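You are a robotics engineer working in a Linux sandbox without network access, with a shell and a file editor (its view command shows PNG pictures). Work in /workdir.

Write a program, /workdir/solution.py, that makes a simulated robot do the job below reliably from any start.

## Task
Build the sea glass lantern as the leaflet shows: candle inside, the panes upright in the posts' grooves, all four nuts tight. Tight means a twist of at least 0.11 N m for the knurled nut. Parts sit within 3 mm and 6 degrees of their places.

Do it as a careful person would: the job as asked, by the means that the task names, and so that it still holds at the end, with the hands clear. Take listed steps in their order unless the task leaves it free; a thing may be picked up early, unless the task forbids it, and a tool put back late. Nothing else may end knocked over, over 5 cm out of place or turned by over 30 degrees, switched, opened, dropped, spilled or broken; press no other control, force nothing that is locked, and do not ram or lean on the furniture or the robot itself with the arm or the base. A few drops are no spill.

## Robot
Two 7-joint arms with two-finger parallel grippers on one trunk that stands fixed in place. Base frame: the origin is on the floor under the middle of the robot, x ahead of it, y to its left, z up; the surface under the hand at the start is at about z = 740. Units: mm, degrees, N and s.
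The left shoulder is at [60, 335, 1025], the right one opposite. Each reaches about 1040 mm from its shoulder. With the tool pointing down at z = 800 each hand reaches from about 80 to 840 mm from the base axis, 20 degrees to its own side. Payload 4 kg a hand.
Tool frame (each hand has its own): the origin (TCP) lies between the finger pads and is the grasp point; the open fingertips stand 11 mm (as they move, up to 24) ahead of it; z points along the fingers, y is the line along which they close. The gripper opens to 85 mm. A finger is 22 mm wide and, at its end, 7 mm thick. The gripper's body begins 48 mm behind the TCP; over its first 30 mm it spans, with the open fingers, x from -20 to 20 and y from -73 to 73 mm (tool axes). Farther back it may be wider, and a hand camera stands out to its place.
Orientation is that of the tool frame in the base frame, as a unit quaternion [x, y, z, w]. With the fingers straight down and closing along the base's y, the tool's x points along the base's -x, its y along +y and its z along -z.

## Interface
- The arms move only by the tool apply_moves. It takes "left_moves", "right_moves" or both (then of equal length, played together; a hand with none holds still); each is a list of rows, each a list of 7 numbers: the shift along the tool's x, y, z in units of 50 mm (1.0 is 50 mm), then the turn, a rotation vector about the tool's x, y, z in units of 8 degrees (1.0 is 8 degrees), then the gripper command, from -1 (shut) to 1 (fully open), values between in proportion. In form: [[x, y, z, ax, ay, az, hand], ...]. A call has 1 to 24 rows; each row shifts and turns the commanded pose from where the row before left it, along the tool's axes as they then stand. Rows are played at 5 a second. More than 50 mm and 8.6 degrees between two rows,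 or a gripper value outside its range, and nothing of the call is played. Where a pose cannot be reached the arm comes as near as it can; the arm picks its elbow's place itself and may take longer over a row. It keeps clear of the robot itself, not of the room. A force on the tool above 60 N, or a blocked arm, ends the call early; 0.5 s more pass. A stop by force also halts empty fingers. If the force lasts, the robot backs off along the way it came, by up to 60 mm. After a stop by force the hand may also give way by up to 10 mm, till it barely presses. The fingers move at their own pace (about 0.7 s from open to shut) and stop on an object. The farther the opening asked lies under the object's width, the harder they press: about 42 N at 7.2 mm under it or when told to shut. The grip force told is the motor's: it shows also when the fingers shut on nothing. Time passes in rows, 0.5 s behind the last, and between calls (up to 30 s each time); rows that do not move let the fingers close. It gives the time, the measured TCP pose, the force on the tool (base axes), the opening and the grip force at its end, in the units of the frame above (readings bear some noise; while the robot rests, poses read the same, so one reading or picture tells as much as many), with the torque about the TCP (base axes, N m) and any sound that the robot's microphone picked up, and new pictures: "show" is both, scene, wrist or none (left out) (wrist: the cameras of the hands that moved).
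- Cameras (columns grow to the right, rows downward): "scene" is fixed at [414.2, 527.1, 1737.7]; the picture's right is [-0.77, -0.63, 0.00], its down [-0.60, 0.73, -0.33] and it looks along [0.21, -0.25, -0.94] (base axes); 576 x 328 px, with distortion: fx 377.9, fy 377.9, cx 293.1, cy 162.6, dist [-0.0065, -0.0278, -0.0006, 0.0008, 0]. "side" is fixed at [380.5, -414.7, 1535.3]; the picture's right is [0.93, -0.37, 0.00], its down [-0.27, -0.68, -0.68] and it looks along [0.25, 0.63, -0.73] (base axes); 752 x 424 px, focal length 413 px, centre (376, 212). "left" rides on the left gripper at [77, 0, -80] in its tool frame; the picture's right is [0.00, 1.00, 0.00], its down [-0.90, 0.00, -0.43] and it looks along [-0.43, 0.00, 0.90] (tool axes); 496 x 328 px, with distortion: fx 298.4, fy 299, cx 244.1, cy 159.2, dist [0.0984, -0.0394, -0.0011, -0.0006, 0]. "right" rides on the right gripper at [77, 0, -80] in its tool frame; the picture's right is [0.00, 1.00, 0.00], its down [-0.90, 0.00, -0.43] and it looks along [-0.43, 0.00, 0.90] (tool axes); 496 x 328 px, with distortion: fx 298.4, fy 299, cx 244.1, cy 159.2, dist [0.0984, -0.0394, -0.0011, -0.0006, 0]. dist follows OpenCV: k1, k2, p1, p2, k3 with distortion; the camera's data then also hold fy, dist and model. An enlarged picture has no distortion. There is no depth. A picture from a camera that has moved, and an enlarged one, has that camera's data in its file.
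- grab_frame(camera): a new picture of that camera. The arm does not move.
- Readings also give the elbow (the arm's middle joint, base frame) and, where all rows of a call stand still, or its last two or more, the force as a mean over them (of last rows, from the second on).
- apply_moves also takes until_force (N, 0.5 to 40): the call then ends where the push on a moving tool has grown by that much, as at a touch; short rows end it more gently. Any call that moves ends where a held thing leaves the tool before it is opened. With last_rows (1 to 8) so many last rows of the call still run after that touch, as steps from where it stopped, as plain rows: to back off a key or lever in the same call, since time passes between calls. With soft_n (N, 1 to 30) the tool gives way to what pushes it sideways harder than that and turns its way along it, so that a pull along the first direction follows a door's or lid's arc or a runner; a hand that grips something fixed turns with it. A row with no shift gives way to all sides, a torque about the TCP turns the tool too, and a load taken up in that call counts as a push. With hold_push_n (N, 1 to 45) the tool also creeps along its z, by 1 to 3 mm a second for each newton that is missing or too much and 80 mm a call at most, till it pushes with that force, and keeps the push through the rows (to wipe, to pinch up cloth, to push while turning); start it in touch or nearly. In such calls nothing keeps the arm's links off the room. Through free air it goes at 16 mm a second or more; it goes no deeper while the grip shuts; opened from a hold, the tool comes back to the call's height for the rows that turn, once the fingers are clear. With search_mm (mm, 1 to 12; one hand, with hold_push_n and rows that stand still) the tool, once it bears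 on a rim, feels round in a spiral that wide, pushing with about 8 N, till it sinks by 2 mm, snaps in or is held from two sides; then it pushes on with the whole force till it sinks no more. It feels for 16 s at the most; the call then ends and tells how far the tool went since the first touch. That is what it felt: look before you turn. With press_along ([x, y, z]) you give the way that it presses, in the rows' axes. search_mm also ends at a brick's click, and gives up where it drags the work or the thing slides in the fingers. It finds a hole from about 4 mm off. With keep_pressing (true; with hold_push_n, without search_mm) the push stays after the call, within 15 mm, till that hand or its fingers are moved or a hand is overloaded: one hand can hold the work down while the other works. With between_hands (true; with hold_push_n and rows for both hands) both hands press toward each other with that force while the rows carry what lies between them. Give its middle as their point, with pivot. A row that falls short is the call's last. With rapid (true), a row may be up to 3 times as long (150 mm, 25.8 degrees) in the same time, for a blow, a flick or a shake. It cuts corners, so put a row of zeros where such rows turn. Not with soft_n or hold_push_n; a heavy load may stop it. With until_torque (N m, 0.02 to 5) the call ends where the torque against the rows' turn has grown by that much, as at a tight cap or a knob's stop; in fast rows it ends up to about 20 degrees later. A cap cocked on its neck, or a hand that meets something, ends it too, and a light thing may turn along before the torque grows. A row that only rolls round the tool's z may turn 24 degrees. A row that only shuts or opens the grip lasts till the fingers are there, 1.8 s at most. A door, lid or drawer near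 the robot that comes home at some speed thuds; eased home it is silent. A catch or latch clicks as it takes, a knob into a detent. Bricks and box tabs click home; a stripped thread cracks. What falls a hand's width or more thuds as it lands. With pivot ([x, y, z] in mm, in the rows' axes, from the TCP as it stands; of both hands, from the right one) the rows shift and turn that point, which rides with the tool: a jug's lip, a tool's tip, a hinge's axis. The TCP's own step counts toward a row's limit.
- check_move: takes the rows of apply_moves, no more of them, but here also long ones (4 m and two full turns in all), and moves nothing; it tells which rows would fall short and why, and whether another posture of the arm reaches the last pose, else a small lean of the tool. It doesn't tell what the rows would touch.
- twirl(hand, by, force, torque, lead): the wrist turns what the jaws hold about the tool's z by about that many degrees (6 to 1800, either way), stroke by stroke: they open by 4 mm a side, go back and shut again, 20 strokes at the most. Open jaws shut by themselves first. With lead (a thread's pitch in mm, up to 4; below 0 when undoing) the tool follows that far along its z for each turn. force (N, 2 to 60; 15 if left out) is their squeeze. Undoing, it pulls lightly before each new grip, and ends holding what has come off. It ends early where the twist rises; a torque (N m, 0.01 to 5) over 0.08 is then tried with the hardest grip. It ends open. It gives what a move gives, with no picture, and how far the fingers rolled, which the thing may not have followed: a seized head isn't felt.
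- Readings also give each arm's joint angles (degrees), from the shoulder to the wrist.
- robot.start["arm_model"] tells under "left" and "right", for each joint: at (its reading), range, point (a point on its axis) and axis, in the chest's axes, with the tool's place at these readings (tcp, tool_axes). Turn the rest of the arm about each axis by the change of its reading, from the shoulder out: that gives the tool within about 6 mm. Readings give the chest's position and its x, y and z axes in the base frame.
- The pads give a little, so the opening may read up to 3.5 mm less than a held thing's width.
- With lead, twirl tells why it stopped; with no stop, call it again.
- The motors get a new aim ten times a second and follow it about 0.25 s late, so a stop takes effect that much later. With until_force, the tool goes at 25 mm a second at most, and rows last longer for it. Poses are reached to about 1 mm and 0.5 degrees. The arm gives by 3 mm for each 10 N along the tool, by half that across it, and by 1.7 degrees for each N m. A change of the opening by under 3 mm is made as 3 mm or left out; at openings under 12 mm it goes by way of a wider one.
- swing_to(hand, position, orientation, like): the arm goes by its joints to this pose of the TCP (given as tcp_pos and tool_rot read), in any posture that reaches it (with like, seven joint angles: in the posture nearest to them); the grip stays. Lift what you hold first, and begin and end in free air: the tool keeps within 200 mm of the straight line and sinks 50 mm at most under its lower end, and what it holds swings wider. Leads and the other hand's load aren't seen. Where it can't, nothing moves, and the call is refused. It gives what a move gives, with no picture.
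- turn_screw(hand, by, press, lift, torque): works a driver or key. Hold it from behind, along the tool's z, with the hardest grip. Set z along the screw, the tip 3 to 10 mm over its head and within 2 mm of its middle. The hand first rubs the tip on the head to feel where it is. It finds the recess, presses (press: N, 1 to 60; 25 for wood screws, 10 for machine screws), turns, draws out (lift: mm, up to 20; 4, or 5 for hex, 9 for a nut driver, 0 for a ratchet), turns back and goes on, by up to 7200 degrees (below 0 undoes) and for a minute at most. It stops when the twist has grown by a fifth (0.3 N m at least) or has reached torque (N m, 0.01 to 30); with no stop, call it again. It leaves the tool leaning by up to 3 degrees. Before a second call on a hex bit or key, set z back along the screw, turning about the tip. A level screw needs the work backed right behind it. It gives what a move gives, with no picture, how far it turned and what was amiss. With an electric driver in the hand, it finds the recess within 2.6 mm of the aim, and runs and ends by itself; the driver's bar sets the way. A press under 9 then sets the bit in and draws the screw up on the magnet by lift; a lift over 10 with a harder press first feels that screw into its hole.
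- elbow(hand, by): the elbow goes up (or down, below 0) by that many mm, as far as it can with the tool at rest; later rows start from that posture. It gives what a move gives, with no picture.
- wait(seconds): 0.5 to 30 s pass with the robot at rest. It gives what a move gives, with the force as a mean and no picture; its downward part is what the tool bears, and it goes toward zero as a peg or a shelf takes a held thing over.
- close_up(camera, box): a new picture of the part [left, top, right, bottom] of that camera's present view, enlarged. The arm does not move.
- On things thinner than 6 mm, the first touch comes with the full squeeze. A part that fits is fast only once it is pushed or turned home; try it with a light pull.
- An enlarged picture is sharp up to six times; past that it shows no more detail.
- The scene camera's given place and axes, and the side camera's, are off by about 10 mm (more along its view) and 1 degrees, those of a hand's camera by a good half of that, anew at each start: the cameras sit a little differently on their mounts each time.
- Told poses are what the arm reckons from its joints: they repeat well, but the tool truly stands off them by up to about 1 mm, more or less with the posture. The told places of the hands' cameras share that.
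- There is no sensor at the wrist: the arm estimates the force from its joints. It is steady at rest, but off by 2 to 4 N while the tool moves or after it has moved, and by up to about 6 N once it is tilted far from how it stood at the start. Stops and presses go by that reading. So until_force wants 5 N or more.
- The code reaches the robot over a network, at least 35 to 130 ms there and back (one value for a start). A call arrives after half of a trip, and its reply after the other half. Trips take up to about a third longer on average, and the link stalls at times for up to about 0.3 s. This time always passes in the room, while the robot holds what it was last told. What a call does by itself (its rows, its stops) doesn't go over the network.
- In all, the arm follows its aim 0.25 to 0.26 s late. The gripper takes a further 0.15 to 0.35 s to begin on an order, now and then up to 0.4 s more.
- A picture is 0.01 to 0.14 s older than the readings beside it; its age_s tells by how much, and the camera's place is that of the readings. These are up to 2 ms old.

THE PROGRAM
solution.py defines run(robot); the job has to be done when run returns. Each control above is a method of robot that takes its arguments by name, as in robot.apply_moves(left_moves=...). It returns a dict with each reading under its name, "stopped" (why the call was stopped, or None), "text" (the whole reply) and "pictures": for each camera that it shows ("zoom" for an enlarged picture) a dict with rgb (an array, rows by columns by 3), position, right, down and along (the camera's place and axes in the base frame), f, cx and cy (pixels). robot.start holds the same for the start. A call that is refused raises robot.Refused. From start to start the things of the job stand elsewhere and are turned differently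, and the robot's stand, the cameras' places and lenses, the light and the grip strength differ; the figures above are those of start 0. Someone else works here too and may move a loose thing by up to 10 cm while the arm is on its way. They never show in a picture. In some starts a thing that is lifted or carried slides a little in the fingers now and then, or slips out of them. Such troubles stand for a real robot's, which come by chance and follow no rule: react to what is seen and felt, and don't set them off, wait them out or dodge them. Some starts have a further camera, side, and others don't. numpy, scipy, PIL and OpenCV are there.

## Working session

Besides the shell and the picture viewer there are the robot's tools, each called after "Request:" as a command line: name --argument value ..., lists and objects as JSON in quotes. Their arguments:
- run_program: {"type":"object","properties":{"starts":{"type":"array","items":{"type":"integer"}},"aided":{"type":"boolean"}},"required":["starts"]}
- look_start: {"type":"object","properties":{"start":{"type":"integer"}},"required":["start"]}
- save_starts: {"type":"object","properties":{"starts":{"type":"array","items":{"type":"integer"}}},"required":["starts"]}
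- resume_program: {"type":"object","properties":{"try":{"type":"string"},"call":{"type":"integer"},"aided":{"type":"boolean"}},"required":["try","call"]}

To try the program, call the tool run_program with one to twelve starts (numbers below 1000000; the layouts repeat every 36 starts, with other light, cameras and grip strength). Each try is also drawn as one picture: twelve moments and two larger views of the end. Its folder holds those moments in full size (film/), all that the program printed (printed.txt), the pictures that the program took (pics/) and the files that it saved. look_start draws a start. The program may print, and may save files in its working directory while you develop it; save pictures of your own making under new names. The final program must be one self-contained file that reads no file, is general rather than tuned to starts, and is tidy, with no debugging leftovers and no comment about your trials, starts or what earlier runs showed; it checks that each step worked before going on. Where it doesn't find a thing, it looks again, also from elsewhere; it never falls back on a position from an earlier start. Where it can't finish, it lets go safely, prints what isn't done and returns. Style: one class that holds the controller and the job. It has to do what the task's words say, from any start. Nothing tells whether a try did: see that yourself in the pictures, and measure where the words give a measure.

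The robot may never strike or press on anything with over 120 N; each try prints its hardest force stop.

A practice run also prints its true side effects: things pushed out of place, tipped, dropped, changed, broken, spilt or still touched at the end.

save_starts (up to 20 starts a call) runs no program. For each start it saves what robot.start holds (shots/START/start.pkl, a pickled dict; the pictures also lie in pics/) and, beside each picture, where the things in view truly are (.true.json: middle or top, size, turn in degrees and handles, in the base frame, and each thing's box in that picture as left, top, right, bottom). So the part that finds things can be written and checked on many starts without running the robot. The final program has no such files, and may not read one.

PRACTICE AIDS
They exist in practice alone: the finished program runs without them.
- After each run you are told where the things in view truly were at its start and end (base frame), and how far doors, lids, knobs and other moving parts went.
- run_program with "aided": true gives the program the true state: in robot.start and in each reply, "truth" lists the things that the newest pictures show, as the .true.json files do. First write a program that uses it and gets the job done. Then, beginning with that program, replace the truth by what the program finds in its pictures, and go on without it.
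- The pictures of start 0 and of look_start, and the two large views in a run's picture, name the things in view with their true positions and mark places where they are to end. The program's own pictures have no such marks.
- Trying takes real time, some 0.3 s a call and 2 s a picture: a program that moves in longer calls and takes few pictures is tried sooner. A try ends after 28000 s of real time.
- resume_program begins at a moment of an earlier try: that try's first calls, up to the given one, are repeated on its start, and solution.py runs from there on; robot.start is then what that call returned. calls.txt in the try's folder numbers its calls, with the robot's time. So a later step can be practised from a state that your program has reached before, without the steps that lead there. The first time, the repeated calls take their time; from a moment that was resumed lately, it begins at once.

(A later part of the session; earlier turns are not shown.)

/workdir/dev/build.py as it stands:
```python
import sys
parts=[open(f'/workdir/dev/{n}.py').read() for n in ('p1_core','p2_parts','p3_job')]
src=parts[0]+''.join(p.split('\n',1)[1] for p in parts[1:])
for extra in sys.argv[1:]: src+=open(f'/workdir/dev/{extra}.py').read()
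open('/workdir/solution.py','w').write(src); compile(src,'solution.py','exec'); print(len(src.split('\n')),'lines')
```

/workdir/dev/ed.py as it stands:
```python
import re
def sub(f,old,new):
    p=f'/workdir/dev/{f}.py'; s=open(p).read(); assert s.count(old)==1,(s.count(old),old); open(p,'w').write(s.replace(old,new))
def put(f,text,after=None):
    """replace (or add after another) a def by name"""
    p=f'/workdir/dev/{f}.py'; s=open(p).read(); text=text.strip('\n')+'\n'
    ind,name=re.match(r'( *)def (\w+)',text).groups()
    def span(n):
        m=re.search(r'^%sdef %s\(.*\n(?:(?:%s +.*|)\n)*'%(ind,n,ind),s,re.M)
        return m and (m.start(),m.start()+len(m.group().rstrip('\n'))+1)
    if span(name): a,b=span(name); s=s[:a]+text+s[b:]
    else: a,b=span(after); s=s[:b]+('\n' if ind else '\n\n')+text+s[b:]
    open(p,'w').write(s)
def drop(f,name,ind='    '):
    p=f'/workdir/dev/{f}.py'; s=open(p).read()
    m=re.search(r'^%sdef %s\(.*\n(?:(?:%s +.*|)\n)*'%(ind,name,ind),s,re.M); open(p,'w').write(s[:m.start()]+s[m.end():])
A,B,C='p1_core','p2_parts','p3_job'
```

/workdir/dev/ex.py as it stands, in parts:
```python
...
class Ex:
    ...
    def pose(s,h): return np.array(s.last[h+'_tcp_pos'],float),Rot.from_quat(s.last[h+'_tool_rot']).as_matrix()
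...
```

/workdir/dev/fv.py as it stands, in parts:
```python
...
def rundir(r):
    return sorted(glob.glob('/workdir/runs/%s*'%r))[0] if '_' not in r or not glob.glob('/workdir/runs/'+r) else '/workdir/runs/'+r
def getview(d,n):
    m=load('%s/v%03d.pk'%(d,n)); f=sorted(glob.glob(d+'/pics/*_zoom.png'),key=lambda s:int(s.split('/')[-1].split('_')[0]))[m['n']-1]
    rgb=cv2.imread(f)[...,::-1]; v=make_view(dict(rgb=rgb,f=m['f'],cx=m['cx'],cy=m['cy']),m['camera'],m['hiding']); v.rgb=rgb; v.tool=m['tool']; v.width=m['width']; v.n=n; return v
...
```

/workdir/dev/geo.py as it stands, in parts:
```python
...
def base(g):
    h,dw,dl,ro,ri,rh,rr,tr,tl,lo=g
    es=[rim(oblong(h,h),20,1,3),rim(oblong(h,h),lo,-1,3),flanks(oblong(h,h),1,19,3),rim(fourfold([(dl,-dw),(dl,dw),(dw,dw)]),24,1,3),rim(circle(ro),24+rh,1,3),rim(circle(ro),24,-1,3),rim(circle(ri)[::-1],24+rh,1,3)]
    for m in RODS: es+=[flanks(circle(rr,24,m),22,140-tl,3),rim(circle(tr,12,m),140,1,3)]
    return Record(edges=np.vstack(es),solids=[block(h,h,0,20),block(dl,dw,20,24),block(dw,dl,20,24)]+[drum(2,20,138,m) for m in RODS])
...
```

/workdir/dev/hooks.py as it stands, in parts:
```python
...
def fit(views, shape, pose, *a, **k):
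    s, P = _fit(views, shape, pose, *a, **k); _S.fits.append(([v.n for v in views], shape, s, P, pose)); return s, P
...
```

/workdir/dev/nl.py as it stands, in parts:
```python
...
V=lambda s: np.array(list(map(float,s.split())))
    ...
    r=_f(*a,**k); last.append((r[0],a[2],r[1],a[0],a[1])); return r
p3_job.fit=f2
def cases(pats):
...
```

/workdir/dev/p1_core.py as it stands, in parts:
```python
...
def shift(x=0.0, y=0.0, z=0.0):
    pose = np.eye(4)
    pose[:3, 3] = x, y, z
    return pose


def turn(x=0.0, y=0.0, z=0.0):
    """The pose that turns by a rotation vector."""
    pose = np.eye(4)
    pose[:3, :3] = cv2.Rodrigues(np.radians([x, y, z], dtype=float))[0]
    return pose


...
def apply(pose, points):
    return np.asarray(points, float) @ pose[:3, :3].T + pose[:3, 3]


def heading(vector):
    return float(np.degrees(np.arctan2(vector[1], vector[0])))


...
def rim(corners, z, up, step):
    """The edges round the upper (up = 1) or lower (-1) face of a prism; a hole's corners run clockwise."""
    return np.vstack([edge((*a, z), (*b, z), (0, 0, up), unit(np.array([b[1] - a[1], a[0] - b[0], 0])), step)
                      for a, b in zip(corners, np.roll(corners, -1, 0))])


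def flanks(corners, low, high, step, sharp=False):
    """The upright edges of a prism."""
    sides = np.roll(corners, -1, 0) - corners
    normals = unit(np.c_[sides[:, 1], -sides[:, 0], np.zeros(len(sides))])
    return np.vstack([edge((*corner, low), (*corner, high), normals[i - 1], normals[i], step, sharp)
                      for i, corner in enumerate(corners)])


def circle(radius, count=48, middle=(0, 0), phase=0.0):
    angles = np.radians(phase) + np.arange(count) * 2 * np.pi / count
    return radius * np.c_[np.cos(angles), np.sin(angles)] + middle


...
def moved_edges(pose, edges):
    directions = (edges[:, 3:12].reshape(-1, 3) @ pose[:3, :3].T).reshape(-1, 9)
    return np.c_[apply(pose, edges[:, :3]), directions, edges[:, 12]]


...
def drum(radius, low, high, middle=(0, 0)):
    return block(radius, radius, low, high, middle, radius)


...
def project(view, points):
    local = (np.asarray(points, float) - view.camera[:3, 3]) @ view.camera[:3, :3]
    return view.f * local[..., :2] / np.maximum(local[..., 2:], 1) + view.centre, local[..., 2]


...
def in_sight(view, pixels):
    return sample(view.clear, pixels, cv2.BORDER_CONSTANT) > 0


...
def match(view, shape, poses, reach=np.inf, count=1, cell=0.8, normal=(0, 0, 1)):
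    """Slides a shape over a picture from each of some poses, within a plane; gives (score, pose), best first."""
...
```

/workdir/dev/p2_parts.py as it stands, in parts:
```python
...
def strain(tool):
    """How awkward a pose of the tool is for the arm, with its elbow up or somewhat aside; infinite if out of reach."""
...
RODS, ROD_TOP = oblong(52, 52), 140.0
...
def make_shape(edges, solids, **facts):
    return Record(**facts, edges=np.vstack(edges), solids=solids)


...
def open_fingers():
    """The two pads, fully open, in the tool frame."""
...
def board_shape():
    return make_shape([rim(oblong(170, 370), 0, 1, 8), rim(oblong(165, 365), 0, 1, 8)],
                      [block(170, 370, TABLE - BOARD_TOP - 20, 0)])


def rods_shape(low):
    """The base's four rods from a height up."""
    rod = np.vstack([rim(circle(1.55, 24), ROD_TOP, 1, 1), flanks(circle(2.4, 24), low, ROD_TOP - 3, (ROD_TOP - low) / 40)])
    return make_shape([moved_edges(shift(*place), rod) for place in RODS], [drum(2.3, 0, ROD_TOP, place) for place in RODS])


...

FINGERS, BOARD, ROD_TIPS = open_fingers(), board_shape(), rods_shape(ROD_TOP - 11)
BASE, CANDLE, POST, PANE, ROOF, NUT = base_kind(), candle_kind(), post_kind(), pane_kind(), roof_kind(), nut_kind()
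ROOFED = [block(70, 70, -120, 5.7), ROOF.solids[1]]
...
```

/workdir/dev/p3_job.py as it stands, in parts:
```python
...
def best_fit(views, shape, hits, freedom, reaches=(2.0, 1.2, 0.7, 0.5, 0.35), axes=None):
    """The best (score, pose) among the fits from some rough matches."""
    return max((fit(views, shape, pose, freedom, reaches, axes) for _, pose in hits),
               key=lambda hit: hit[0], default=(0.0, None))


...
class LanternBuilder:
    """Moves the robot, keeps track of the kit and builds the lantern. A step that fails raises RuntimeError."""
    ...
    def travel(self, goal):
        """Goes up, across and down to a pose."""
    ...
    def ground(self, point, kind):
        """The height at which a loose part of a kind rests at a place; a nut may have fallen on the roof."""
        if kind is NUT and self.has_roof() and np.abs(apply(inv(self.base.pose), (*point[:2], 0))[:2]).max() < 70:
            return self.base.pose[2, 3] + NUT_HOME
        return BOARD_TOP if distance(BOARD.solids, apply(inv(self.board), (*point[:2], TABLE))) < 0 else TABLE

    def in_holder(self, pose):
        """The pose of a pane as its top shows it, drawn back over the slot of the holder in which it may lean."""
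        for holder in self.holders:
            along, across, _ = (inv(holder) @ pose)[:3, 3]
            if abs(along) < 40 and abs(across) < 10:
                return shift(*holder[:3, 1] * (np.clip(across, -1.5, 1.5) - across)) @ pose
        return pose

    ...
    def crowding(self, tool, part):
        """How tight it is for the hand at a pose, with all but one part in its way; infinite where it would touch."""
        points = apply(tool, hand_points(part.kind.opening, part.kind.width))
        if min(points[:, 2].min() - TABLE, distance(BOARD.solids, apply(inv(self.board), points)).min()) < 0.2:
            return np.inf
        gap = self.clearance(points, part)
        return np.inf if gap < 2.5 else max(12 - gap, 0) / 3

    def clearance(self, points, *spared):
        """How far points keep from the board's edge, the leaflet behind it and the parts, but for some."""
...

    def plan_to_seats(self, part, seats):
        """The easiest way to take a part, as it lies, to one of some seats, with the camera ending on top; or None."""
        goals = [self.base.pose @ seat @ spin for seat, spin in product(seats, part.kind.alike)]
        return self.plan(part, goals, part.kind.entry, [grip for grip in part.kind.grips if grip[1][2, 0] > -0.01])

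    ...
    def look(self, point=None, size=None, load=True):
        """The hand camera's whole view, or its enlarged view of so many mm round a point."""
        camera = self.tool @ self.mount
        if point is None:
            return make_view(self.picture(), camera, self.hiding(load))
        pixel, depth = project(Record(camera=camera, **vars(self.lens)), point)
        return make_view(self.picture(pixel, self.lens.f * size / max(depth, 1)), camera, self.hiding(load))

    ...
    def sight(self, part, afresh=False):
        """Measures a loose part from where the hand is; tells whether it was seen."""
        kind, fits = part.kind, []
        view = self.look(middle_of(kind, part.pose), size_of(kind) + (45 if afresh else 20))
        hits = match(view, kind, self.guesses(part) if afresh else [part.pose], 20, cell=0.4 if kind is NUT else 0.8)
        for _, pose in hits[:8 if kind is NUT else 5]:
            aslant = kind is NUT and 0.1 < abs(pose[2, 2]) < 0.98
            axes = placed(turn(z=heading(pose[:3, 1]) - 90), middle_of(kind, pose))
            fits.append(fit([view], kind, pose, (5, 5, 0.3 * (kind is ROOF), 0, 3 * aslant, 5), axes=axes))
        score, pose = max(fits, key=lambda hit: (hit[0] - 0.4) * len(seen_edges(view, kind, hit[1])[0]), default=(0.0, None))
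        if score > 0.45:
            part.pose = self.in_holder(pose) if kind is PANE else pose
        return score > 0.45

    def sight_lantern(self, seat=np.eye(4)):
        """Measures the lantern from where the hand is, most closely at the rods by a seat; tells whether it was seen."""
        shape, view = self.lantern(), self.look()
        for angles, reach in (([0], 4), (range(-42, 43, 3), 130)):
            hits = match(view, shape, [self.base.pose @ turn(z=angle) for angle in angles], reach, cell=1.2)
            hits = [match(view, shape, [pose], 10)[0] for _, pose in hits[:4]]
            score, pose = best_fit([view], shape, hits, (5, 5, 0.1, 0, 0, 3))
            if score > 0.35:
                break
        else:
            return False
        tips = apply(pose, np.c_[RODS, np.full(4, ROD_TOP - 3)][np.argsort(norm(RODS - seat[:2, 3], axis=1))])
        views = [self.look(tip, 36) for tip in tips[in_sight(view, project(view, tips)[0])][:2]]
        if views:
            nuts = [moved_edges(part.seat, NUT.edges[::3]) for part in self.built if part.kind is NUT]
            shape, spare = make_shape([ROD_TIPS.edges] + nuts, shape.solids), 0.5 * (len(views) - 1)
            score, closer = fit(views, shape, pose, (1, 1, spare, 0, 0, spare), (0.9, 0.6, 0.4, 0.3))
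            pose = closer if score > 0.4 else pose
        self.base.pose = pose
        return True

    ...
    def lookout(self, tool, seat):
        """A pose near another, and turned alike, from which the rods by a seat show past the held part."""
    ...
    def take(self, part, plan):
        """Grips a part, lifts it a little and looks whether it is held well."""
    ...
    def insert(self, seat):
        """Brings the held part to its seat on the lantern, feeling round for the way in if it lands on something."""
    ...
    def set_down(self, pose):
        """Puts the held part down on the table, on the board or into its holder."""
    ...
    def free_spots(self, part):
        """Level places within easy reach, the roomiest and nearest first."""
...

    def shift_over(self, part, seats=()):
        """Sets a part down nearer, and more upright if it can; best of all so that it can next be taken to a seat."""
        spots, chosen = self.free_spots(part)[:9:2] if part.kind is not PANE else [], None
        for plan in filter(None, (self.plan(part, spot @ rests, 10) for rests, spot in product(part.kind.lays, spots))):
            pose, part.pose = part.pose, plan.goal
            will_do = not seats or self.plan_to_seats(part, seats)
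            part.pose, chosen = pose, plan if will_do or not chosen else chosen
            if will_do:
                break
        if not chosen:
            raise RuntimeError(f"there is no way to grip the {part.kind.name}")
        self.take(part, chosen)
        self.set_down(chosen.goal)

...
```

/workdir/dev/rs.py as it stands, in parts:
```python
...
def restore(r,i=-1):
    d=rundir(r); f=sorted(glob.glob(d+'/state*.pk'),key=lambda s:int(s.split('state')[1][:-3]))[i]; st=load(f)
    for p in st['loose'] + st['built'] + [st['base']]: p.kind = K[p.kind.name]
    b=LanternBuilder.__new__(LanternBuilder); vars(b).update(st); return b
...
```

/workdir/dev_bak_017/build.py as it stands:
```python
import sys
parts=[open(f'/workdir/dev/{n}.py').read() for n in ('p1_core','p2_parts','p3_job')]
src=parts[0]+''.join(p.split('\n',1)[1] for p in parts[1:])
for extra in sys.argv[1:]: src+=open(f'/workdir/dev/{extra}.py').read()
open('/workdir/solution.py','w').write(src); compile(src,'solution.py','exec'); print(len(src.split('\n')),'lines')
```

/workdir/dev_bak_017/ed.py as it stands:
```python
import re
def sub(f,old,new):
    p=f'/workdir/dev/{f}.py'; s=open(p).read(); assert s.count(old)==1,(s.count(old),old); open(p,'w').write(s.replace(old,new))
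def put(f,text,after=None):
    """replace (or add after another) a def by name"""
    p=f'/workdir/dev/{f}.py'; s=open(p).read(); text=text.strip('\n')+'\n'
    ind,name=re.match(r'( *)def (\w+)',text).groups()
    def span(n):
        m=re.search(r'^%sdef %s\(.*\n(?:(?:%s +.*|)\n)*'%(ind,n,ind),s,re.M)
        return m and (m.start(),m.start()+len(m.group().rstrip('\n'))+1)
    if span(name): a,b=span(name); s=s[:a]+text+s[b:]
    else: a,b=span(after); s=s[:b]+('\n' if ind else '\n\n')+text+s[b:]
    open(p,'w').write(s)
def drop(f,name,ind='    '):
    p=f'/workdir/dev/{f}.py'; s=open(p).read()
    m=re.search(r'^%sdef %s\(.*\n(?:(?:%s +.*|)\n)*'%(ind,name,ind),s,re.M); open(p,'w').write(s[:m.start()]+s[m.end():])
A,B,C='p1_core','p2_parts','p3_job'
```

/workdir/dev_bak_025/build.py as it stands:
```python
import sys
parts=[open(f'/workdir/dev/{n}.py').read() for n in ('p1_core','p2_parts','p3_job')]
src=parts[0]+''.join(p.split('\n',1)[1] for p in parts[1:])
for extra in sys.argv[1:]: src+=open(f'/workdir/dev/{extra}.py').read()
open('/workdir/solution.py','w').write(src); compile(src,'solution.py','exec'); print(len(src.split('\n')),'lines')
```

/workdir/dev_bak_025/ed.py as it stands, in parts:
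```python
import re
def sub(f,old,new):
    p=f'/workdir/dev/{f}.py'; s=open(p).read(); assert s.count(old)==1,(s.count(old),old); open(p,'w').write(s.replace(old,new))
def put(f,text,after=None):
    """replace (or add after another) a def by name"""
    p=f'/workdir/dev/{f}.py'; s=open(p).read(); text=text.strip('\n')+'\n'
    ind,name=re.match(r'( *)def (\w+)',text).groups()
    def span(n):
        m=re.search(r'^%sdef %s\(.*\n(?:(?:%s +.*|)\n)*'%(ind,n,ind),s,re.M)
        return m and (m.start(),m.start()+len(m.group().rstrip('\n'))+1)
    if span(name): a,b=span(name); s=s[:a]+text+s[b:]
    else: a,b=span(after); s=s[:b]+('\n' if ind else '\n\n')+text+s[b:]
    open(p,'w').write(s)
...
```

View /workdir/tmp/a.png

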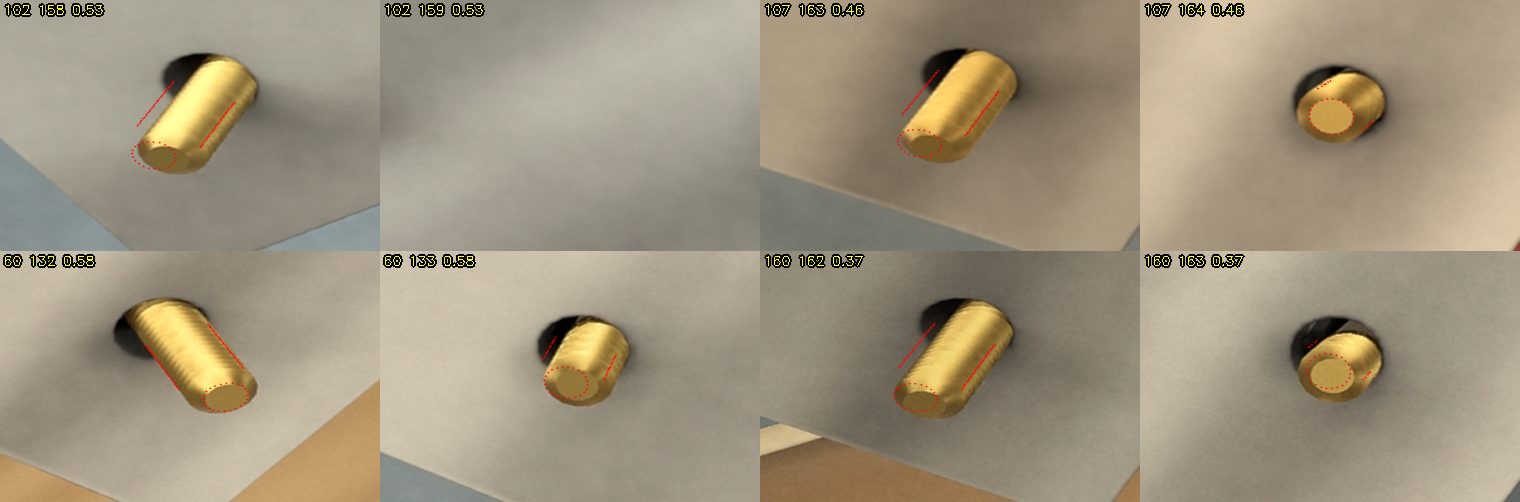

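```bash
cd /workdir/dev; python3 - <<'EOF'
from ed import *
sub(C,'''            score, closer = fit(views, shape, pose, (1, 1, spare, 0, 0, spare), (0.9, 0.6, 0.4, 0.3))
''','''            hits = [(score, pose)] + match(views[0], rod_tip(tips[0], pose), [pose], 3, cell=0.25)
            score, closer = best_fit(views, shape, hits, (1, 1, spare, 0, 0, spare), (1.3, 0.9, 0.6, 0.4, 0.3))
''')
sub(C,'''        views = [self.look(tip, 36) for tip in tips[in_sight(view, project(view, tips)[0])][:2]]
''','''        tips = tips[in_sight(view, project(view, tips)[0])][:2]
        views = [self.look(tip, 36) for tip in tips]
''')
sub(C,'''            hits = [(score, pose)] + match(views[0], rod_tip(tips[0], pose), [pose], 3, cell=0.25)
''','''            rod = shift(*tips[0, :2], pose[2, 3])
            hits = [(score, pose)] + [(score, there @ inv(rod) @ pose)
                                      for score, there in match(views[0], ROD_TIP, [rod], 3, cell=0.25)]
''')
put(B,'''def rods_shape(low, places=RODS):
    """The base's rods from a height up."""
    rod = np.vstack([rim(circle(1.55, 24), ROD_TOP, 1, 1),
                     flanks(circle(2.4, 24), low, ROD_TOP - 3, (ROD_TOP - low) / 40)])
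    return make_shape([moved_edges(shift(*place), rod) for place in places],
                      [drum(2.3, 0, ROD_TOP, place) for place in places])
''')
sub(B,'''FINGERS, BOARD, ROD_TIPS = open_fingers(), board_shape(), rods_shape(ROD_TOP - 11)
''','''FINGERS, BOARD = open_fingers(), board_shape()
ROD_TIPS, ROD_TIP = rods_shape(ROD_TOP - 11), rods_shape(ROD_TOP - 11, [(0, 0)])
''')
EOF
sed -i 's/^p3_job.fit=f2/_b=p3_job.best_fit\ndef b2(*a,**k):\n    r=_b(*a,**k); last.append((r[0],a[2][0][1],r[1],a[0],a[1])); return r\np3_job.best_fit=b2/' nl.py; python3 nl.py '030*' '026*'
```

```text
102 [157, 158, 159] [-0.5  1.2] [-0.   0.3] [-1.1 -0. ] 0.48 0.85 z 752.6
104 [133, 134, 135] [ 1.3 -0.1] [ 1.  -0.2] [ 0.4 -0.4] 0.61 0.89 z 752.1
107 [144, 145, 146] [ 1.1 -0.2] [ 1.  -0.3] [-0.4 -0.3] 0.54 0.85 z 752.0
107 [162, 163, 164] [1.2 0.2] [1.3 0.5] [0.2 0.2] 0.45 0.81 z 752.2
111 [168, 169, 170] [ 1.2 -0.5] [ 0.7 -0.2] [ 0.3 -0.2] 0.54 0.79 z 753.2
60 [131, 132, 133] [1.1 0.8] [1.1 1.2] [0.2 0.9] 0.51 0.79 z 752.3
158 [137, 138, 139] [-0.3  0.6] [-0.3  0.2] [-1.2  0.7] 0.53 0.81 z 752.4
159 [165, 166, 167] [0.9 0.6] [0.9 0.6] [0.9 0.6] 0.66 0.88 z 752.4
160 [161, 162, 163] [1.3 0.4] [1.3 0.4] [ 0.3 -0. ] 0.47 0.81 z 752.6
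160 [179, 180, 181] [1.8 0.6] [1.9 0.5] [0.7 0.2] 0.52 0.81 z 752.2
76 rms [0.64, 0.77, 0.52, 0.56, 0.83] [0.09, 0.03, 0.05, 0.45, 0.72] [1.9 2.  1.4 0.7 0.9]
```

```bash
cd /workdir/dev; cat x_drop.py x_notight.py x_resume.py; cat mkres.py; cat > /tmp/t3.py <<'EOF'
import sys; sys.path.insert(0,'/workdir/dev')
from nl import *
for r in ('030_start154','030_start166','026_start107'):
    k=-1; prev=None; out=[]
    for l in open(f'/workdir/runs/{r}/log.txt'):
        if '> mount_part' in l: k+=1
        m=re.search(r'= sight_lantern \? v \[(.*?)\] (\S+) \[(.*?)\] y(\S+)',l)
        if m and 0<=k<10:
            vs=eval('['+m[1]+']')
            if len(vs)==2:
                b=restore(r,k); old=shift(*V(m[3]))@turn(z=float(m[4])); v=getview(rundir(r),vs[0])
                seat=min((shift(*rod,137) for rod in RODS),key=lambda s:norm(project(v,(old@s)[:3,3])[0]-np.array(v.lab.shape[1::-1])/2))
                it=iter([vs[0]-1]+vs); b.look=lambda *a:getview(rundir(r),next(it)); b.sight_lantern(seat)
                out.append('%s>%.2f:%.1f'%(m[2][1:],last[-1][0],norm((b.base.pose@seat-old@seat)[:3,3])))
    print(r,*out)
EOF
python3 /tmp/t3.py
```

```text
_tk = LanternBuilder.take
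_left = dict(candle=1, post=1, nut=1)
def _take(self, part, plan):
    _tk(self, part, plan)
    k = part.kind
    if _left.get(k.name) and (k is not NUT or self.has_roof()):
        _left[k.name] -= 1
        if k is NUT:
            self.travel(self.base.pose @ shift(15, 45, 140) @ placed(inv(self.base.pose) @ plan.goal, (0, 0, 0)) @ inv(part.hold))
        else:
            spot = self.free_spots(part)[3]
            self.travel(spot @ shift(z=30) @ turn(z=heading(part.pose[:3, 0]) * 77 + self.base.pose[0, 3] * 9) @ turn(y=55 if k is CANDLE else 25) @ placed(part.pose, (0, 0, 0)) @ inv(part.hold)
                        if k is POST else spot @ shift(z=60) @ downward(20, 65))
        self.held = None; self.set_fingers(70); self.glide(shift(z=40) @ self.tool)
        raise RuntimeError('test drop of ' + k.name)
LanternBuilder.take = _take
LEAFLET[:] = LEAFLET[:11]
_fl = LanternBuilder.find_loose
def _fl2(self, views, fallen):
    _fl(self, views, fallen); return len(self.loose + self.built) == 14
LanternBuilder.find_loose = _fl2

def _nt(self, part):
    print('nut at %.1f' % self.sight_nut(part), end='; ')
LanternBuilder.tighten = _nt

def _resume(self):
    st = _pk.load(open('/workdir/runs/017_start94/state242.pk', 'rb'))
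    K = {k.name: k for k in (BASE, CANDLE, POST, PANE, ROOF, NUT)}
    for p in st['loose'] + st['built'] + [st['base']]: p.kind = K[p.kind.name]
    vars(self).update(st); _S.me = self
    self.assemble()
LanternBuilder.build = _resume
import sys
open('/workdir/dev/x_resume.py','w').write('''
def _resume(self):
    st = _pk.load(open('/workdir/runs/%s/state%s.pk', 'rb'))
    K = {k.name: k for k in (BASE, CANDLE, POST, PANE, ROOF, NUT)}
    for p in st['loose'] + st['built'] + [st['base']]: p.kind = K[p.kind.name]
    vars(self).update(st); _S.me = self
    _build(self)
_build = LanternBuilder.build
LanternBuilder.build = _resume
'''%(sys.argv[1],sys.argv[2]))
030_start154 .93>0.93:0.0 .77>0.77:0.1 .92>0.93:0.0 .93>0.93:0.0 .78>0.78:0.0 .75>0.75:0.0 .83>0.83:0.0 .91>0.91:0.0 .86>0.86:0.0 .82>0.82:0.1 .84>0.84:0.1 .87>0.87:0.0
030_start166 .90>0.90:0.0 .79>0.79:0.0 .82>0.82:0.0 .93>0.93:0.0 .92>0.92:0.0 .87>0.87:0.1 .86>0.86:0.0 .81>0.82:0.0 .74>0.74:0.0 .94>0.94:0.0 .84>0.85:0.0
026_start107 .94>0.94:0.1 .82>0.82:0.1 .94>0.94:0.0 .92>0.92:0.0 .90>0.90:0.0 .76>0.76:0.0 .84>0.84:0.0 .90>0.90:0.0 .80>0.80:0.0 .87>0.87:0.0 .81>0.81:0.0
```

```bash
cd /workdir/dev; python3 - <<'EOF'
from ed import *
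sub(C,'''        if score > 0.45:
            part.pose = self.in_holder(pose) if kind is PANE else pose
        return score > 0.45
''','''        seen = score > (0.55 if kind is NUT else 0.45)
        if seen:
            part.pose = self.in_holder(pose) if kind is PANE else pose
        return seen
''')
EOF
cat > x_n.py <<'EOF'

_ins = LanternBuilder.insert
_done = Counter()
def _insert(self, seat):
    if self.held.kind is NUT and _done[len(self.built)] < 1:
        _done[len(self.built)] += 1
        rng = np.random.default_rng(int(self.tool[0, 3] * 10))
        goal = self.lookout(shift(z=7) @ self.base.pose @ seat @ inv(self.held.hold), seat)
        if len(self.built) == 11:
            self.travel(goal); goal = shift(z=19) @ self.base.pose @ seat @ inv(self.held.hold)
        rows0 = self.rows
        def rows(*a):
            r = rows0(*a); self.held = None; k = rng.integers(min(5, len(r) - 3), len(r) - 1)
            for x in r[k:]: x[6] = 0
            print('drop %d/%d' % (k, len(r)), end=' ')
            return r
        self.rows = rows
        try: self.travel(goal)
        finally: del self.rows
        self.opening = 42.5
        raise RuntimeError('t')
    _ins(self, seat)
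LanternBuilder.insert = _insert
EOF
cd ..; python3 dev/build.py hooks x_notight x_n
```

```text
1478 lines
```

Request:
run_program --starts '[165,169,177,154,162,159]' --aided true

```text
start 165: the program ran to its end; ended at 909 s after 556 calls; force stops 0; side effects: none; picture: runs/031_start165/film.png
truly, at the start (base frame, mm): lantern base middle [645.0, 244.0, 822.0], turned -90.0 degrees; flameless candle middle [749.0, 287.0, 781.0], turned -160.0 degrees; grooved post middle [541.0, 409.0, 802.0], turned -90.0 degrees; grooved post middle [611.0, 409.0, 802.0], turned -90.0 degrees; grooved post middle [681.0, 409.0, 802.0], turned -90.0 degrees; grooved post middle [751.0, 409.0, 802.0], turned -90.0 degrees; blue glass pane middle [681.0, 544.0, 799.0], turned -90.0 degrees; green glass pane middle [611.0, 544.0, 799.0], turned -90.0 degrees; green glass pane middle [751.0, 544.0, 799.0], turned -90.0 degrees; blue glass pane middle [541.0, 544.0, 799.0], turned -90.0 degrees; lantern roof middle [716.0, -11.0, 793.0], turned -90.0 degrees; knurled nut middle [502.0, 302.0, 758.0], turned -140.0 degrees; knurled nut middle [481.0, 195.0, 758.0], turned -63.0 degrees; knurled nut middle [432.0, -24.0, 746.0], turned 27.0 degrees; knurled nut middle [353.0, -35.0, 746.0], turned -3.0 degrees; lantern work board middle [646.0, 244.0, 757.0], turned -90.0 degrees
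truly, at the end (base frame, mm): lantern base middle [645.0, 243.0, 822.0], turned -90.0 degrees; flameless candle middle [646.0, 243.0, 805.0], turned 156.0 degrees; grooved post middle [593.0, 191.0, 822.0], turned -90.0 degrees; grooved post middle [593.0, 296.0, 822.0], turned -90.0 degrees; grooved post middle [698.0, 295.0, 822.0], turned -89.0 degrees; grooved post middle [698.0, 191.0, 822.0], turned -92.0 degrees; blue glass pane middle [593.0, 242.0, 823.0], turned 90.0 degrees; green glass pane middle [645.0, 296.0, 823.0], turned 179.0 degrees; green glass pane middle [646.0, 191.0, 823.0], turned 180.0 degrees; blue glass pane middle [699.0, 244.0, 823.0], turned 90.0 degrees; lantern roof middle [646.0, 244.0, 901.0], turned -90.0 degrees; knurled nut middle [593.0, 191.0, 891.0], turned -154.0 degrees; knurled nut middle [594.0, 295.0, 891.0], turned -23.0 degrees; knurled nut middle [697.0, 191.0, 891.0], turned 128.0 degrees; knurled nut middle [698.0, 295.0, 891.0], turned -158.0 degrees; lantern work board middle [646.0, 244.0, 757.0], turned -90.0 degrees
drop 16/18 Setback: the nut doesn't show in its place.
nut at 4.6; drop 1/4 Setback: the nut doesn't show in its place.
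nut at 4.8; drop 6/9 Setback: t.
nut at 5.1; drop 9/15 Setback: t.
nut at 5.3; The lantern is built and its nuts are tight.
clock 908.8 real 1213 pics 224

start 169: the program ran to its end; ended at 885 s after 549 calls; force stops 0; side effects: none; picture: runs/031_start169/film.png
truly, at the start (base frame, mm): lantern base middle [671.0, 216.0, 822.0], turned 105.0 degrees; flameless candle middle [635.0, 85.0, 781.0], turned 4.0 degrees; grooved post middle [541.0, 359.0, 802.0], turned -90.0 degrees; grooved post middle [611.0, 359.0, 802.0], turned -90.0 degrees; grooved post middle [681.0, 359.0, 802.0], turned -90.0 degrees; grooved post middle [751.0, 359.0, 802.0], turned -90.0 degrees; blue glass pane middle [681.0, 494.0, 799.0], turned -90.0 degrees; green glass pane middle [611.0, 494.0, 799.0], turned -90.0 degrees; green glass pane middle [751.0, 494.0, 799.0], turned -90.0 degrees; blue glass pane middle [541.0, 494.0, 799.0], turned -90.0 degrees; lantern roof middle [716.0, -61.0, 793.0], turned -90.0 degrees; knurled nut middle [405.0, -82.0, 746.0], turned -88.0 degrees; knurled nut middle [412.0, 173.0, 746.0], turned -8.0 degrees; knurled nut middle [579.0, -115.0, 758.0], turned -98.0 degrees; knurled nut middle [541.0, 1.0, 758.0], turned -149.0 degrees; lantern work board middle [646.0, 194.0, 757.0], turned -90.0 degrees
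truly, at the end (base frame, mm): lantern base middle [670.0, 216.0, 822.0], turned 106.0 degrees; flameless candle middle [670.0, 216.0, 805.0], turned 36.0 degrees; grooved post middle [706.0, 280.0, 822.0], turned -73.0 degrees; grooved post middle [734.0, 179.0, 822.0], turned -75.0 degrees; grooved post middle [634.0, 152.0, 822.0], turned -74.0 degrees; grooved post middle [605.0, 253.0, 822.0], turned -75.0 degrees; blue glass pane middle [619.0, 203.0, 823.0], turned 106.0 degrees; green glass pane middle [684.0, 166.0, 823.0], turned -165.0 degrees; green glass pane middle [656.0, 266.0, 823.0], turned -165.0 degrees; blue glass pane middle [720.0, 229.0, 823.0], turned 105.0 degrees; lantern roof middle [670.0, 216.0, 901.0], turned -75.0 degrees; knurled nut middle [705.0, 280.0, 891.0], turned -10.0 degrees; knurled nut middle [733.0, 180.0, 891.0], turned 129.0 degrees; knurled nut middle [605.0, 252.0, 891.0], turned -157.0 degrees; knurled nut middle [633.0, 152.0, 891.0], turned -37.0 degrees; lantern work board middle [646.0, 194.0, 757.0], turned -90.0 degrees
drop 8/15 Setback: t.
nut at 4.2; drop 1/4 Setback: the nut doesn't show in its place.
nut at 4.1; drop 17/21 Setback: t.
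nut at 4.7; drop 7/14 Setback: t.
nut at 5.2; The lantern is built and its nuts are tight.
clock 885.0 real 1141 pics 222

start 177: the program ran to its end; ended at 831 s after 514 calls; force stops 0; side effects: none; picture: runs/031_start177/film.png
truly, at the start (base frame, mm): lantern base middle [654.0, 248.0, 822.0], turned -95.0 degrees; flameless candle middle [746.0, 109.0, 781.0], turned 90.0 degrees; grooved post middle [541.0, 409.0, 802.0], turned -90.0 degrees; grooved post middle [611.0, 409.0, 802.0], turned -90.0 degrees; grooved post middle [681.0, 409.0, 802.0], turned -90.0 degrees; grooved post middle [751.0, 409.0, 802.0], turned -90.0 degrees; blue glass pane middle [681.0, 544.0, 799.0], turned -90.0 degrees; green glass pane middle [611.0, 544.0, 799.0], turned -90.0 degrees; green glass pane middle [751.0, 544.0, 799.0], turned -90.0 degrees; blue glass pane middle [541.0, 544.0, 799.0], turned -90.0 degrees; lantern roof middle [716.0, -11.0, 793.0], turned -90.0 degrees; knurled nut middle [414.0, 190.0, 746.0], turned -70.0 degrees; knurled nut middle [437.0, 335.0, 746.0], turned 145.0 degrees; knurled nut middle [501.0, 324.0, 758.0], turned -124.0 degrees; knurled nut middle [480.0, -80.0, 758.0], turned -173.0 degrees; lantern work board middle [646.0, 244.0, 757.0], turned -90.0 degrees
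truly, at the end (base frame, mm): lantern base middle [652.0, 247.0, 822.0], turned -96.0 degrees; flameless candle middle [653.0, 247.0, 805.0], turned 99.0 degrees; grooved post middle [596.0, 200.0, 822.0], turned -96.0 degrees; grooved post middle [606.0, 304.0, 822.0], turned -95.0 degrees; grooved post middle [710.0, 293.0, 822.0], turned -95.0 degrees; grooved post middle [699.0, 189.0, 822.0], turned -96.0 degrees; blue glass pane middle [602.0, 252.0, 823.0], turned 85.0 degrees; green glass pane middle [658.0, 298.0, 823.0], turned 174.0 degrees; green glass pane middle [648.0, 195.0, 823.0], turned 174.0 degrees; blue glass pane middle [705.0, 240.0, 823.0], turned 84.0 degrees; lantern roof middle [653.0, 247.0, 901.0], turned -96.0 degrees; knurled nut middle [710.0, 293.0, 891.0], turned 136.0 degrees; knurled nut middle [596.0, 200.0, 891.0], turned -28.0 degrees; knurled nut middle [606.0, 304.0, 891.0], turned 169.0 degrees; knurled nut middle [699.0, 190.0, 891.0], turned 168.0 degrees; lantern work board middle [646.0, 244.0, 757.0], turned -90.0 degrees
drop 10/16 Setback: t.
nut at 5.0; drop 3/6 nut at 4.8; drop 5/12 Setback: the nut doesn't show in its place.
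nut at 4.1; drop 10/12 Setback: the nut doesn't show in its place.
nut at 6.1; The lantern is built and its nuts are tight.
clock 830.7 real 1146 pics 208

start 154: the program ran to its end; ended at 1521 s after 775 calls; force stops 0; side effects: none; picture: runs/031_start154/film.png
truly, at the start (base frame, mm): lantern base middle [707.0, 208.0, 822.0], turned -70.0 degrees; flameless candle middle [796.0, 59.0, 781.0], turned 90.0 degrees; grooved post middle [591.0, 359.0, 802.0], turned -90.0 degrees; grooved post middle [661.0, 359.0, 802.0], turned -90.0 degrees; grooved post middle [731.0, 359.0, 802.0], turned -90.0 degrees; grooved post middle [801.0, 359.0, 802.0], turned -90.0 degrees; blue glass pane middle [731.0, 494.0, 799.0], turned -90.0 degrees; green glass pane middle [661.0, 494.0, 799.0], turned -90.0 degrees; green glass pane middle [801.0, 494.0, 799.0], turned -90.0 degrees; blue glass pane middle [591.0, 494.0, 799.0], turned -90.0 degrees; lantern roof middle [766.0, -61.0, 793.0], turned -90.0 degrees; knurled nut middle [476.0, 315.0, 746.0], turned -95.0 degrees; knurled nut middle [569.0, 172.0, 758.0], turned -15.0 degrees; knurled nut middle [536.0, -67.0, 758.0], turned -18.0 degrees; knurled nut middle [606.0, -150.0, 758.0], turned -15.0 degrees
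truly, at the end (base frame, mm): lantern base middle [659.0, 236.0, 822.0], turned -70.0 degrees; flameless candle middle [660.0, 237.0, 805.0], turned 120.0 degrees; grooved post middle [629.0, 170.0, 822.0], turned -69.0 degrees; grooved post middle [593.0, 269.0, 822.0], turned -161.0 degrees; grooved post middle [691.0, 304.0, 822.0], turned -70.0 degrees; grooved post middle [726.0, 206.0, 822.0], turned -68.0 degrees; blue glass pane middle [610.0, 220.0, 823.0], turned 110.0 degrees; green glass pane middle [642.0, 286.0, 823.0], turned -160.0 degrees; green glass pane middle [678.0, 188.0, 823.0], turned -160.0 degrees; blue glass pane middle [709.0, 255.0, 823.0], turned 109.0 degrees; lantern roof middle [660.0, 238.0, 901.0], turned -70.0 degrees; knurled nut middle [475.0, 315.0, 746.0], turned -94.0 degrees; knurled nut middle [486.0, 300.0, 751.0], turned 30.0 degrees; knurled nut middle [726.0, 206.0, 891.0], turned -78.0 degrees; knurled nut middle [691.0, 303.0, 891.0], turned -6.0 degrees; lantern work board middle [696.0, 194.0, 757.0], turned -90.0 degrees
drop 7/18 Setback: t.
Setback: the nut isn't where it was.
nut at 5.3; drop 3/6 Setback: the nut doesn't show in its place.
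nut at 4.6; Setback: the nut has left the fingers.
drop 9/12 Setback: t.
Setback: there is no way to grip the nut.
Setback: there is no way to grip the nut.
Setback: the nut isn't where it was.
Setback: there is no way to grip the nut.
Setback: there is no way to grip the nut.
Not done: nut, nut
clock 1521.2 real 1955 pics 334

start 162: the program ran to its end; ended at 1026 s after 539 calls; force stops 0; side effects: none; picture: runs/031_start162/film.png
truly, at the start (base frame, mm): lantern base middle [652.0, 234.0, 822.0], turned 94.0 degrees; flameless candle middle [617.0, 69.0, 781.0], turned 135.0 degrees; grooved post middle [541.0, 359.0, 802.0], turned -90.0 degrees; grooved post middle [611.0, 359.0, 802.0], turned -90.0 degrees; grooved post middle [681.0, 359.0, 802.0], turned -90.0 degrees; grooved post middle [751.0, 359.0, 802.0], turned -90.0 degrees; blue glass pane middle [681.0, 494.0, 799.0], turned -90.0 degrees; green glass pane middle [611.0, 494.0, 799.0], turned -90.0 degrees; green glass pane middle [751.0, 494.0, 799.0], turned -90.0 degrees; blue glass pane middle [541.0, 494.0, 799.0], turned -90.0 degrees; lantern roof middle [716.0, -61.0, 793.0], turned -90.0 degrees; knurled nut middle [499.0, 300.0, 758.0], turned -54.0 degrees; knurled nut middle [485.0, -43.0, 758.0], turned 166.0 degrees; knurled nut middle [508.0, 235.0, 758.0], turned 171.0 degrees; knurled nut middle [562.0, -71.0, 758.0], turned 27.0 degrees; lantern work board middle [646.0, 194.0, 757.0], turned -90.0 degrees
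truly, at the end (base frame, mm): lantern base middle [652.0, 234.0, 822.0], turned 94.0 degrees; flameless candle middle [652.0, 234.0, 805.0], turned 94.0 degrees; grooved post middle [707.0, 185.0, 822.0], turned -86.0 degrees; grooved post middle [699.0, 290.0, 822.0], turned -86.0 degrees; grooved post middle [602.0, 178.0, 822.0], turned -86.0 degrees; grooved post middle [595.0, 282.0, 822.0], turned -83.0 degrees; blue glass pane middle [599.0, 229.0, 823.0], turned 94.0 degrees; green glass pane middle [655.0, 182.0, 823.0], turned -176.0 degrees; green glass pane middle [646.0, 287.0, 823.0], turned -175.0 degrees; blue glass pane middle [702.0, 237.0, 823.0], turned 94.0 degrees; lantern roof middle [650.0, 235.0, 901.0], turned -86.0 degrees; knurled nut middle [764.0, 268.0, 758.0], turned -146.0 degrees; knurled nut middle [595.0, 282.0, 891.0], turned 145.0 degrees; knurled nut middle [706.0, 186.0, 891.0], turned 177.0 degrees; knurled nut middle [603.0, 178.0, 891.0], turned -12.0 degrees; lantern work board middle [646.0, 194.0, 757.0], turned -90.0 degrees
drop 12/15 Setback: t.
nut at 5.0; drop 2/5 nut at 4.3; drop 8/20 Setback: t.
nut at 3.5; drop 12/14 Setback: the nut doesn't show in its place.
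Setback: there is no way to grip the nut.
Setback: there is no way to grip the nut.
Setback: there is no way to grip the nut.
Setback: there is no way to grip the nut.
Setback: there is no way to grip the nut.
Not done: nut
clock 1025.6 real 1439 pics 222

start 159: the program ran to its end; ended at 1005 s after 496 calls; force stops 0; side effects: none; picture: runs/031_start159/film.png
truly, at the start (base frame, mm): lantern base middle [647.0, 274.0, 822.0], turned -143.0 degrees; flameless candle middle [611.0, 112.0, 781.0], turned 93.0 degrees; grooved post middle [541.0, 409.0, 802.0], turned -90.0 degrees; grooved post middle [611.0, 409.0, 802.0], turned -90.0 degrees; grooved post middle [681.0, 409.0, 802.0], turned -90.0 degrees; grooved post middle [751.0, 409.0, 802.0], turned -90.0 degrees; blue glass pane middle [681.0, 544.0, 799.0], turned -90.0 degrees; green glass pane middle [611.0, 544.0, 799.0], turned -90.0 degrees; green glass pane middle [751.0, 544.0, 799.0], turned -90.0 degrees; blue glass pane middle [541.0, 544.0, 799.0], turned -90.0 degrees; lantern roof middle [716.0, -11.0, 793.0], turned -90.0 degrees; knurled nut middle [485.0, 236.0, 758.0], turned -120.0 degrees; knurled nut middle [417.0, -28.0, 746.0], turned -148.0 degrees; knurled nut middle [558.0, -113.0, 758.0], turned -180.0 degrees; knurled nut middle [413.0, 104.0, 746.0], turned 68.0 degrees; lantern work board middle [646.0, 244.0, 757.0], turned -90.0 degrees
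truly, at the end (base frame, mm): lantern base middle [647.0, 273.0, 822.0], turned -144.0 degrees; flameless candle middle [647.0, 271.0, 805.0], turned 60.0 degrees; grooved post middle [574.0, 283.0, 822.0], turned -144.0 degrees; grooved post middle [720.0, 260.0, 822.0], turned -142.0 degrees; grooved post middle [658.0, 345.0, 822.0], turned -144.0 degrees; grooved post middle [636.0, 199.0, 822.0], turned -145.0 degrees; blue glass pane middle [616.0, 313.0, 823.0], turned -143.0 degrees; green glass pane middle [688.0, 303.0, 823.0], turned 126.0 degrees; green glass pane middle [605.0, 241.0, 823.0], turned 126.0 degrees; blue glass pane middle [679.0, 229.0, 823.0], turned -144.0 degrees; lantern roof middle [647.0, 272.0, 901.0], turned 36.0 degrees; knurled nut middle [485.0, 236.0, 758.0], turned -120.0 degrees; knurled nut middle [702.0, 344.0, 758.0], turned -62.0 degrees; knurled nut middle [636.0, 199.0, 891.0], turned 103.0 degrees; knurled nut middle [413.0, 104.0, 746.0], turned 68.0 degrees; lantern work board middle [646.0, 244.0, 757.0], turned -90.0 degrees
Setback: the candle isn't where it was.
drop 6/17 Setback: t.
nut at 4.7; drop 3/6 Setback: the nut doesn't show in its place.
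Setback: there is no way to grip the nut.
Setback: there is no way to grip the nut.
Setback: there is no way to grip the nut.
Setback: there is no way to grip the nut.
Setback: there is no way to grip the nut.
Not done: nut, nut, nut
clock 1004.6 real 1335 pics 213
```

```bash
cd /workdir/dev; for s in 154 162 159; do grep "= loose" ../runs/031_start$s/log.txt | tail -3; done; grep -h "= loose nut" ../runs/031_*/log.txt | grep " 8[89][0-9]\." | cut -c1-80; python3 - <<'EOF'
from ed import *
put(C,'''    def plan_shift(self, part, seats=()):
        """A way to set a part down nearer and more upright, best so that it can next be taken to a seat; or None."""
        spots, chosen = self.free_spots(part)[:9:2] if part.kind is not PANE else [], None
        for plan in filter(None, (self.plan(part, spot @ rests, 10) for rests, spot in product(part.kind.lays, spots))):
            pose, part.pose = part.pose, plan.goal
            will_do = not seats or self.plan_to_seats(part, seats)
            part.pose, chosen = pose, chosen or plan
            if will_do:
                return plan
        return chosen
''','plan_to_seats')
put(C,'''    def shift_over(self, part, seats=()):
        """Sets a part down elsewhere, as a step toward a grip that will do for taking it to one of some seats."""
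        plan = self.plan_shift(part, seats)
        if not plan:
            raise RuntimeError(f"there is no way to grip the {part.kind.name}")
        self.take(part, plan)
        self.set_down(plan.goal)
''')
EOF
cat > cov.py <<'EOF'
from rs import *
def lying(b,x,y,tilt,side):
    P=turn(z=side)@turn(y=tilt)@shift(z=-7.5); return shift(x,y,b.ground((x,y),NUT)-apply(P,NUT.edges[:,:3])[:,2].min())@P
def grippable(b,p):
    for bother,h in NUT.grips:
        t=p.pose@h
        if max(strain(t),strain(shift(z=36)@t))<np.inf and b.crowding(t,p)<np.inf: return True
    return False
if __name__=='__main__':
  b=restore(sys.argv[1]); rng=np.random.default_rng(0); print(b.base.pose[:3,3].round(),heading(b.base.pose[:3,0]))
  for x in range(840,480,-20):
    row=''
    for tilt in eval(sys.argv[2]):
        for y in range(600,-140,-25):
            p=Record(kind=NUT,pose=lying(b,x,y,tilt,rng.uniform(0,360))); b.loose=[p]
            row+='#' if b.clearance(apply(p.pose,NUT.edges[::4,:3]),p)<0 else '.' if grippable(b,p) else 'x'
        row+=' '
    print(x,row)
EOF
(timeout 550 python3 cov.py 031_start162 '(0,180)' > ../tmp/c1.txt & timeout 550 python3 cov.py 031_start162 '(90,35)' > ../tmp/c2.txt; wait); paste ../tmp/c1.txt ../tmp/c2.txt
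```

```text
1347.7 = loose nut None [745.4  519.81 763.3 ] y176.6 t90.0
1506.4 = loose nut None [474.61 315.25 740.  ] y0.3 t0.0
1506.4 = loose nut None [606.4  513.99 763.3 ] y-179.5 t90.0
 854.8 = loose nut None [764.01 268.77 752.  ] y-0.6 t0.0
 925.6 = loose nut None [764.24 268.72 752.  ] y-0.5 t0.0
 991.3 = loose nut None [764.27 268.38 752.  ] y-0.6 t0.0
 966.4 = loose nut None [701.91 343.89 752.  ] y2.2 t0.0
 966.4 = loose nut None [484.93 236.23 752.  ] y2.5 t0.0
 966.4 = loose nut None [413.51 103.96 740.  ] y1.6 t0.0
 684.9 = loose nut None [589.97 268.31 884.18] y70.4 t37.4
 885.9 = loose nut None [701.9  344.12 752.  ] y2.2 t0.0
 885.9 = loose nut None [485.05 236.47 752.  ] y2.7 t0.0
 885.9 = loose nut None [413.05 103.84 740.  ] y1.5 t0.0
 614.3 = loose nut None [705.36 268.09 892.  ] y178.9 t180.0
 729.7 = loose nut None [636.96 249.96 880.  ] y0.3 t0.0
 756.0 = loose nut None [608.97 227.63 892.  ] y-179.4 t180.0
[650. 235. 752.] 94.38161950469585	[650. 235. 752.] 94.38161950469585
840 .############################# .############################# 	840 xx############################ x############################# 
820 .x############################ .############################# 	820 .x############################ .xx#xx#x#####x###xx##x#x##x### 
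800 .x..........xxxxxx............ .#............xxxx............ 	800 xx..xx.xxxxxxxxxxxxx...x...... .x.xxx...x..xxxxxxx......xx..x 
780 .x..x........xxxxx............ .#.x.x.......xxxxxx........... 	780 .x.xxx.....xxxxxxxx.xxxx.....x .x.xxx.....xxxxxxxx........... 
760 .x.####.....xxxxxxx........... .#.####.....xxxxxx............ 	760 .xx####.....xxxxxxxxxxxx...x.. .x.####.....xxxxxxxx.......... 
740 ...####.....xxxxx#x........... .#.####....xxxxxx#x........... 	740 .xx####...xxxxxxx#.x....x.xx.. .xx####....xxxxxx#xx.......... 
720 ...........####.##x........... .#.........####.##x........... 	720 .x.xx.....x####.#xxx...x.....x .x..xx.....####.##x........... 
700 .x.###.....##...##x........... .#.###.....#....##x........... 	700 .x.##xx....#.x.x##...........x .x.###.....##..x##xx.......... 
680 .x.####....x...x.............. .#.####....x......x........... 	680 .xx####....xx.xxx.xx.......... ..x####....x...xxxxx.......... 
660 .x.###.....x.xxxx.#........... .#.###.....x..xxx.#........... 	660 ..x###x....x.xxx#.xx.......x.. .x.###x....x..xxxx#x.......... 
640 .x.........x..xx..#........... .#...........xxx..#........... 	640 .x.xxxx....x.##xxx#........... ...xxx....x...xxx.#........... 
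620 .x.####..........##........... .#.####..........##........... 	620 .x.####...xxxxx.x##........... ..x####....xx...x##........... 
600 ...####.....##..###........... .#.####.....##..###........... 	600 .x.####....x.#x.###........... .x.####....x##..###........... 
580 ............##.####........... .#..........##.####........... 	580 .x.xxx......##.####........... .x..xx.....x##.####........... 
560 ...###......#x................ .#.###......#xxxxx............ 	560 .x.x##......#xx.xx............ .x.###......#xx..xx........... 
540 .x.####....................... .#.####......x................ 	540 .xx####....................... .xx####........x.............. 
520 ...###........................ .#.###........................ 	520 .x.###........................ ..x###........................ 
500 .............................. .#............................ 	500 .x............................ .............................. 
```

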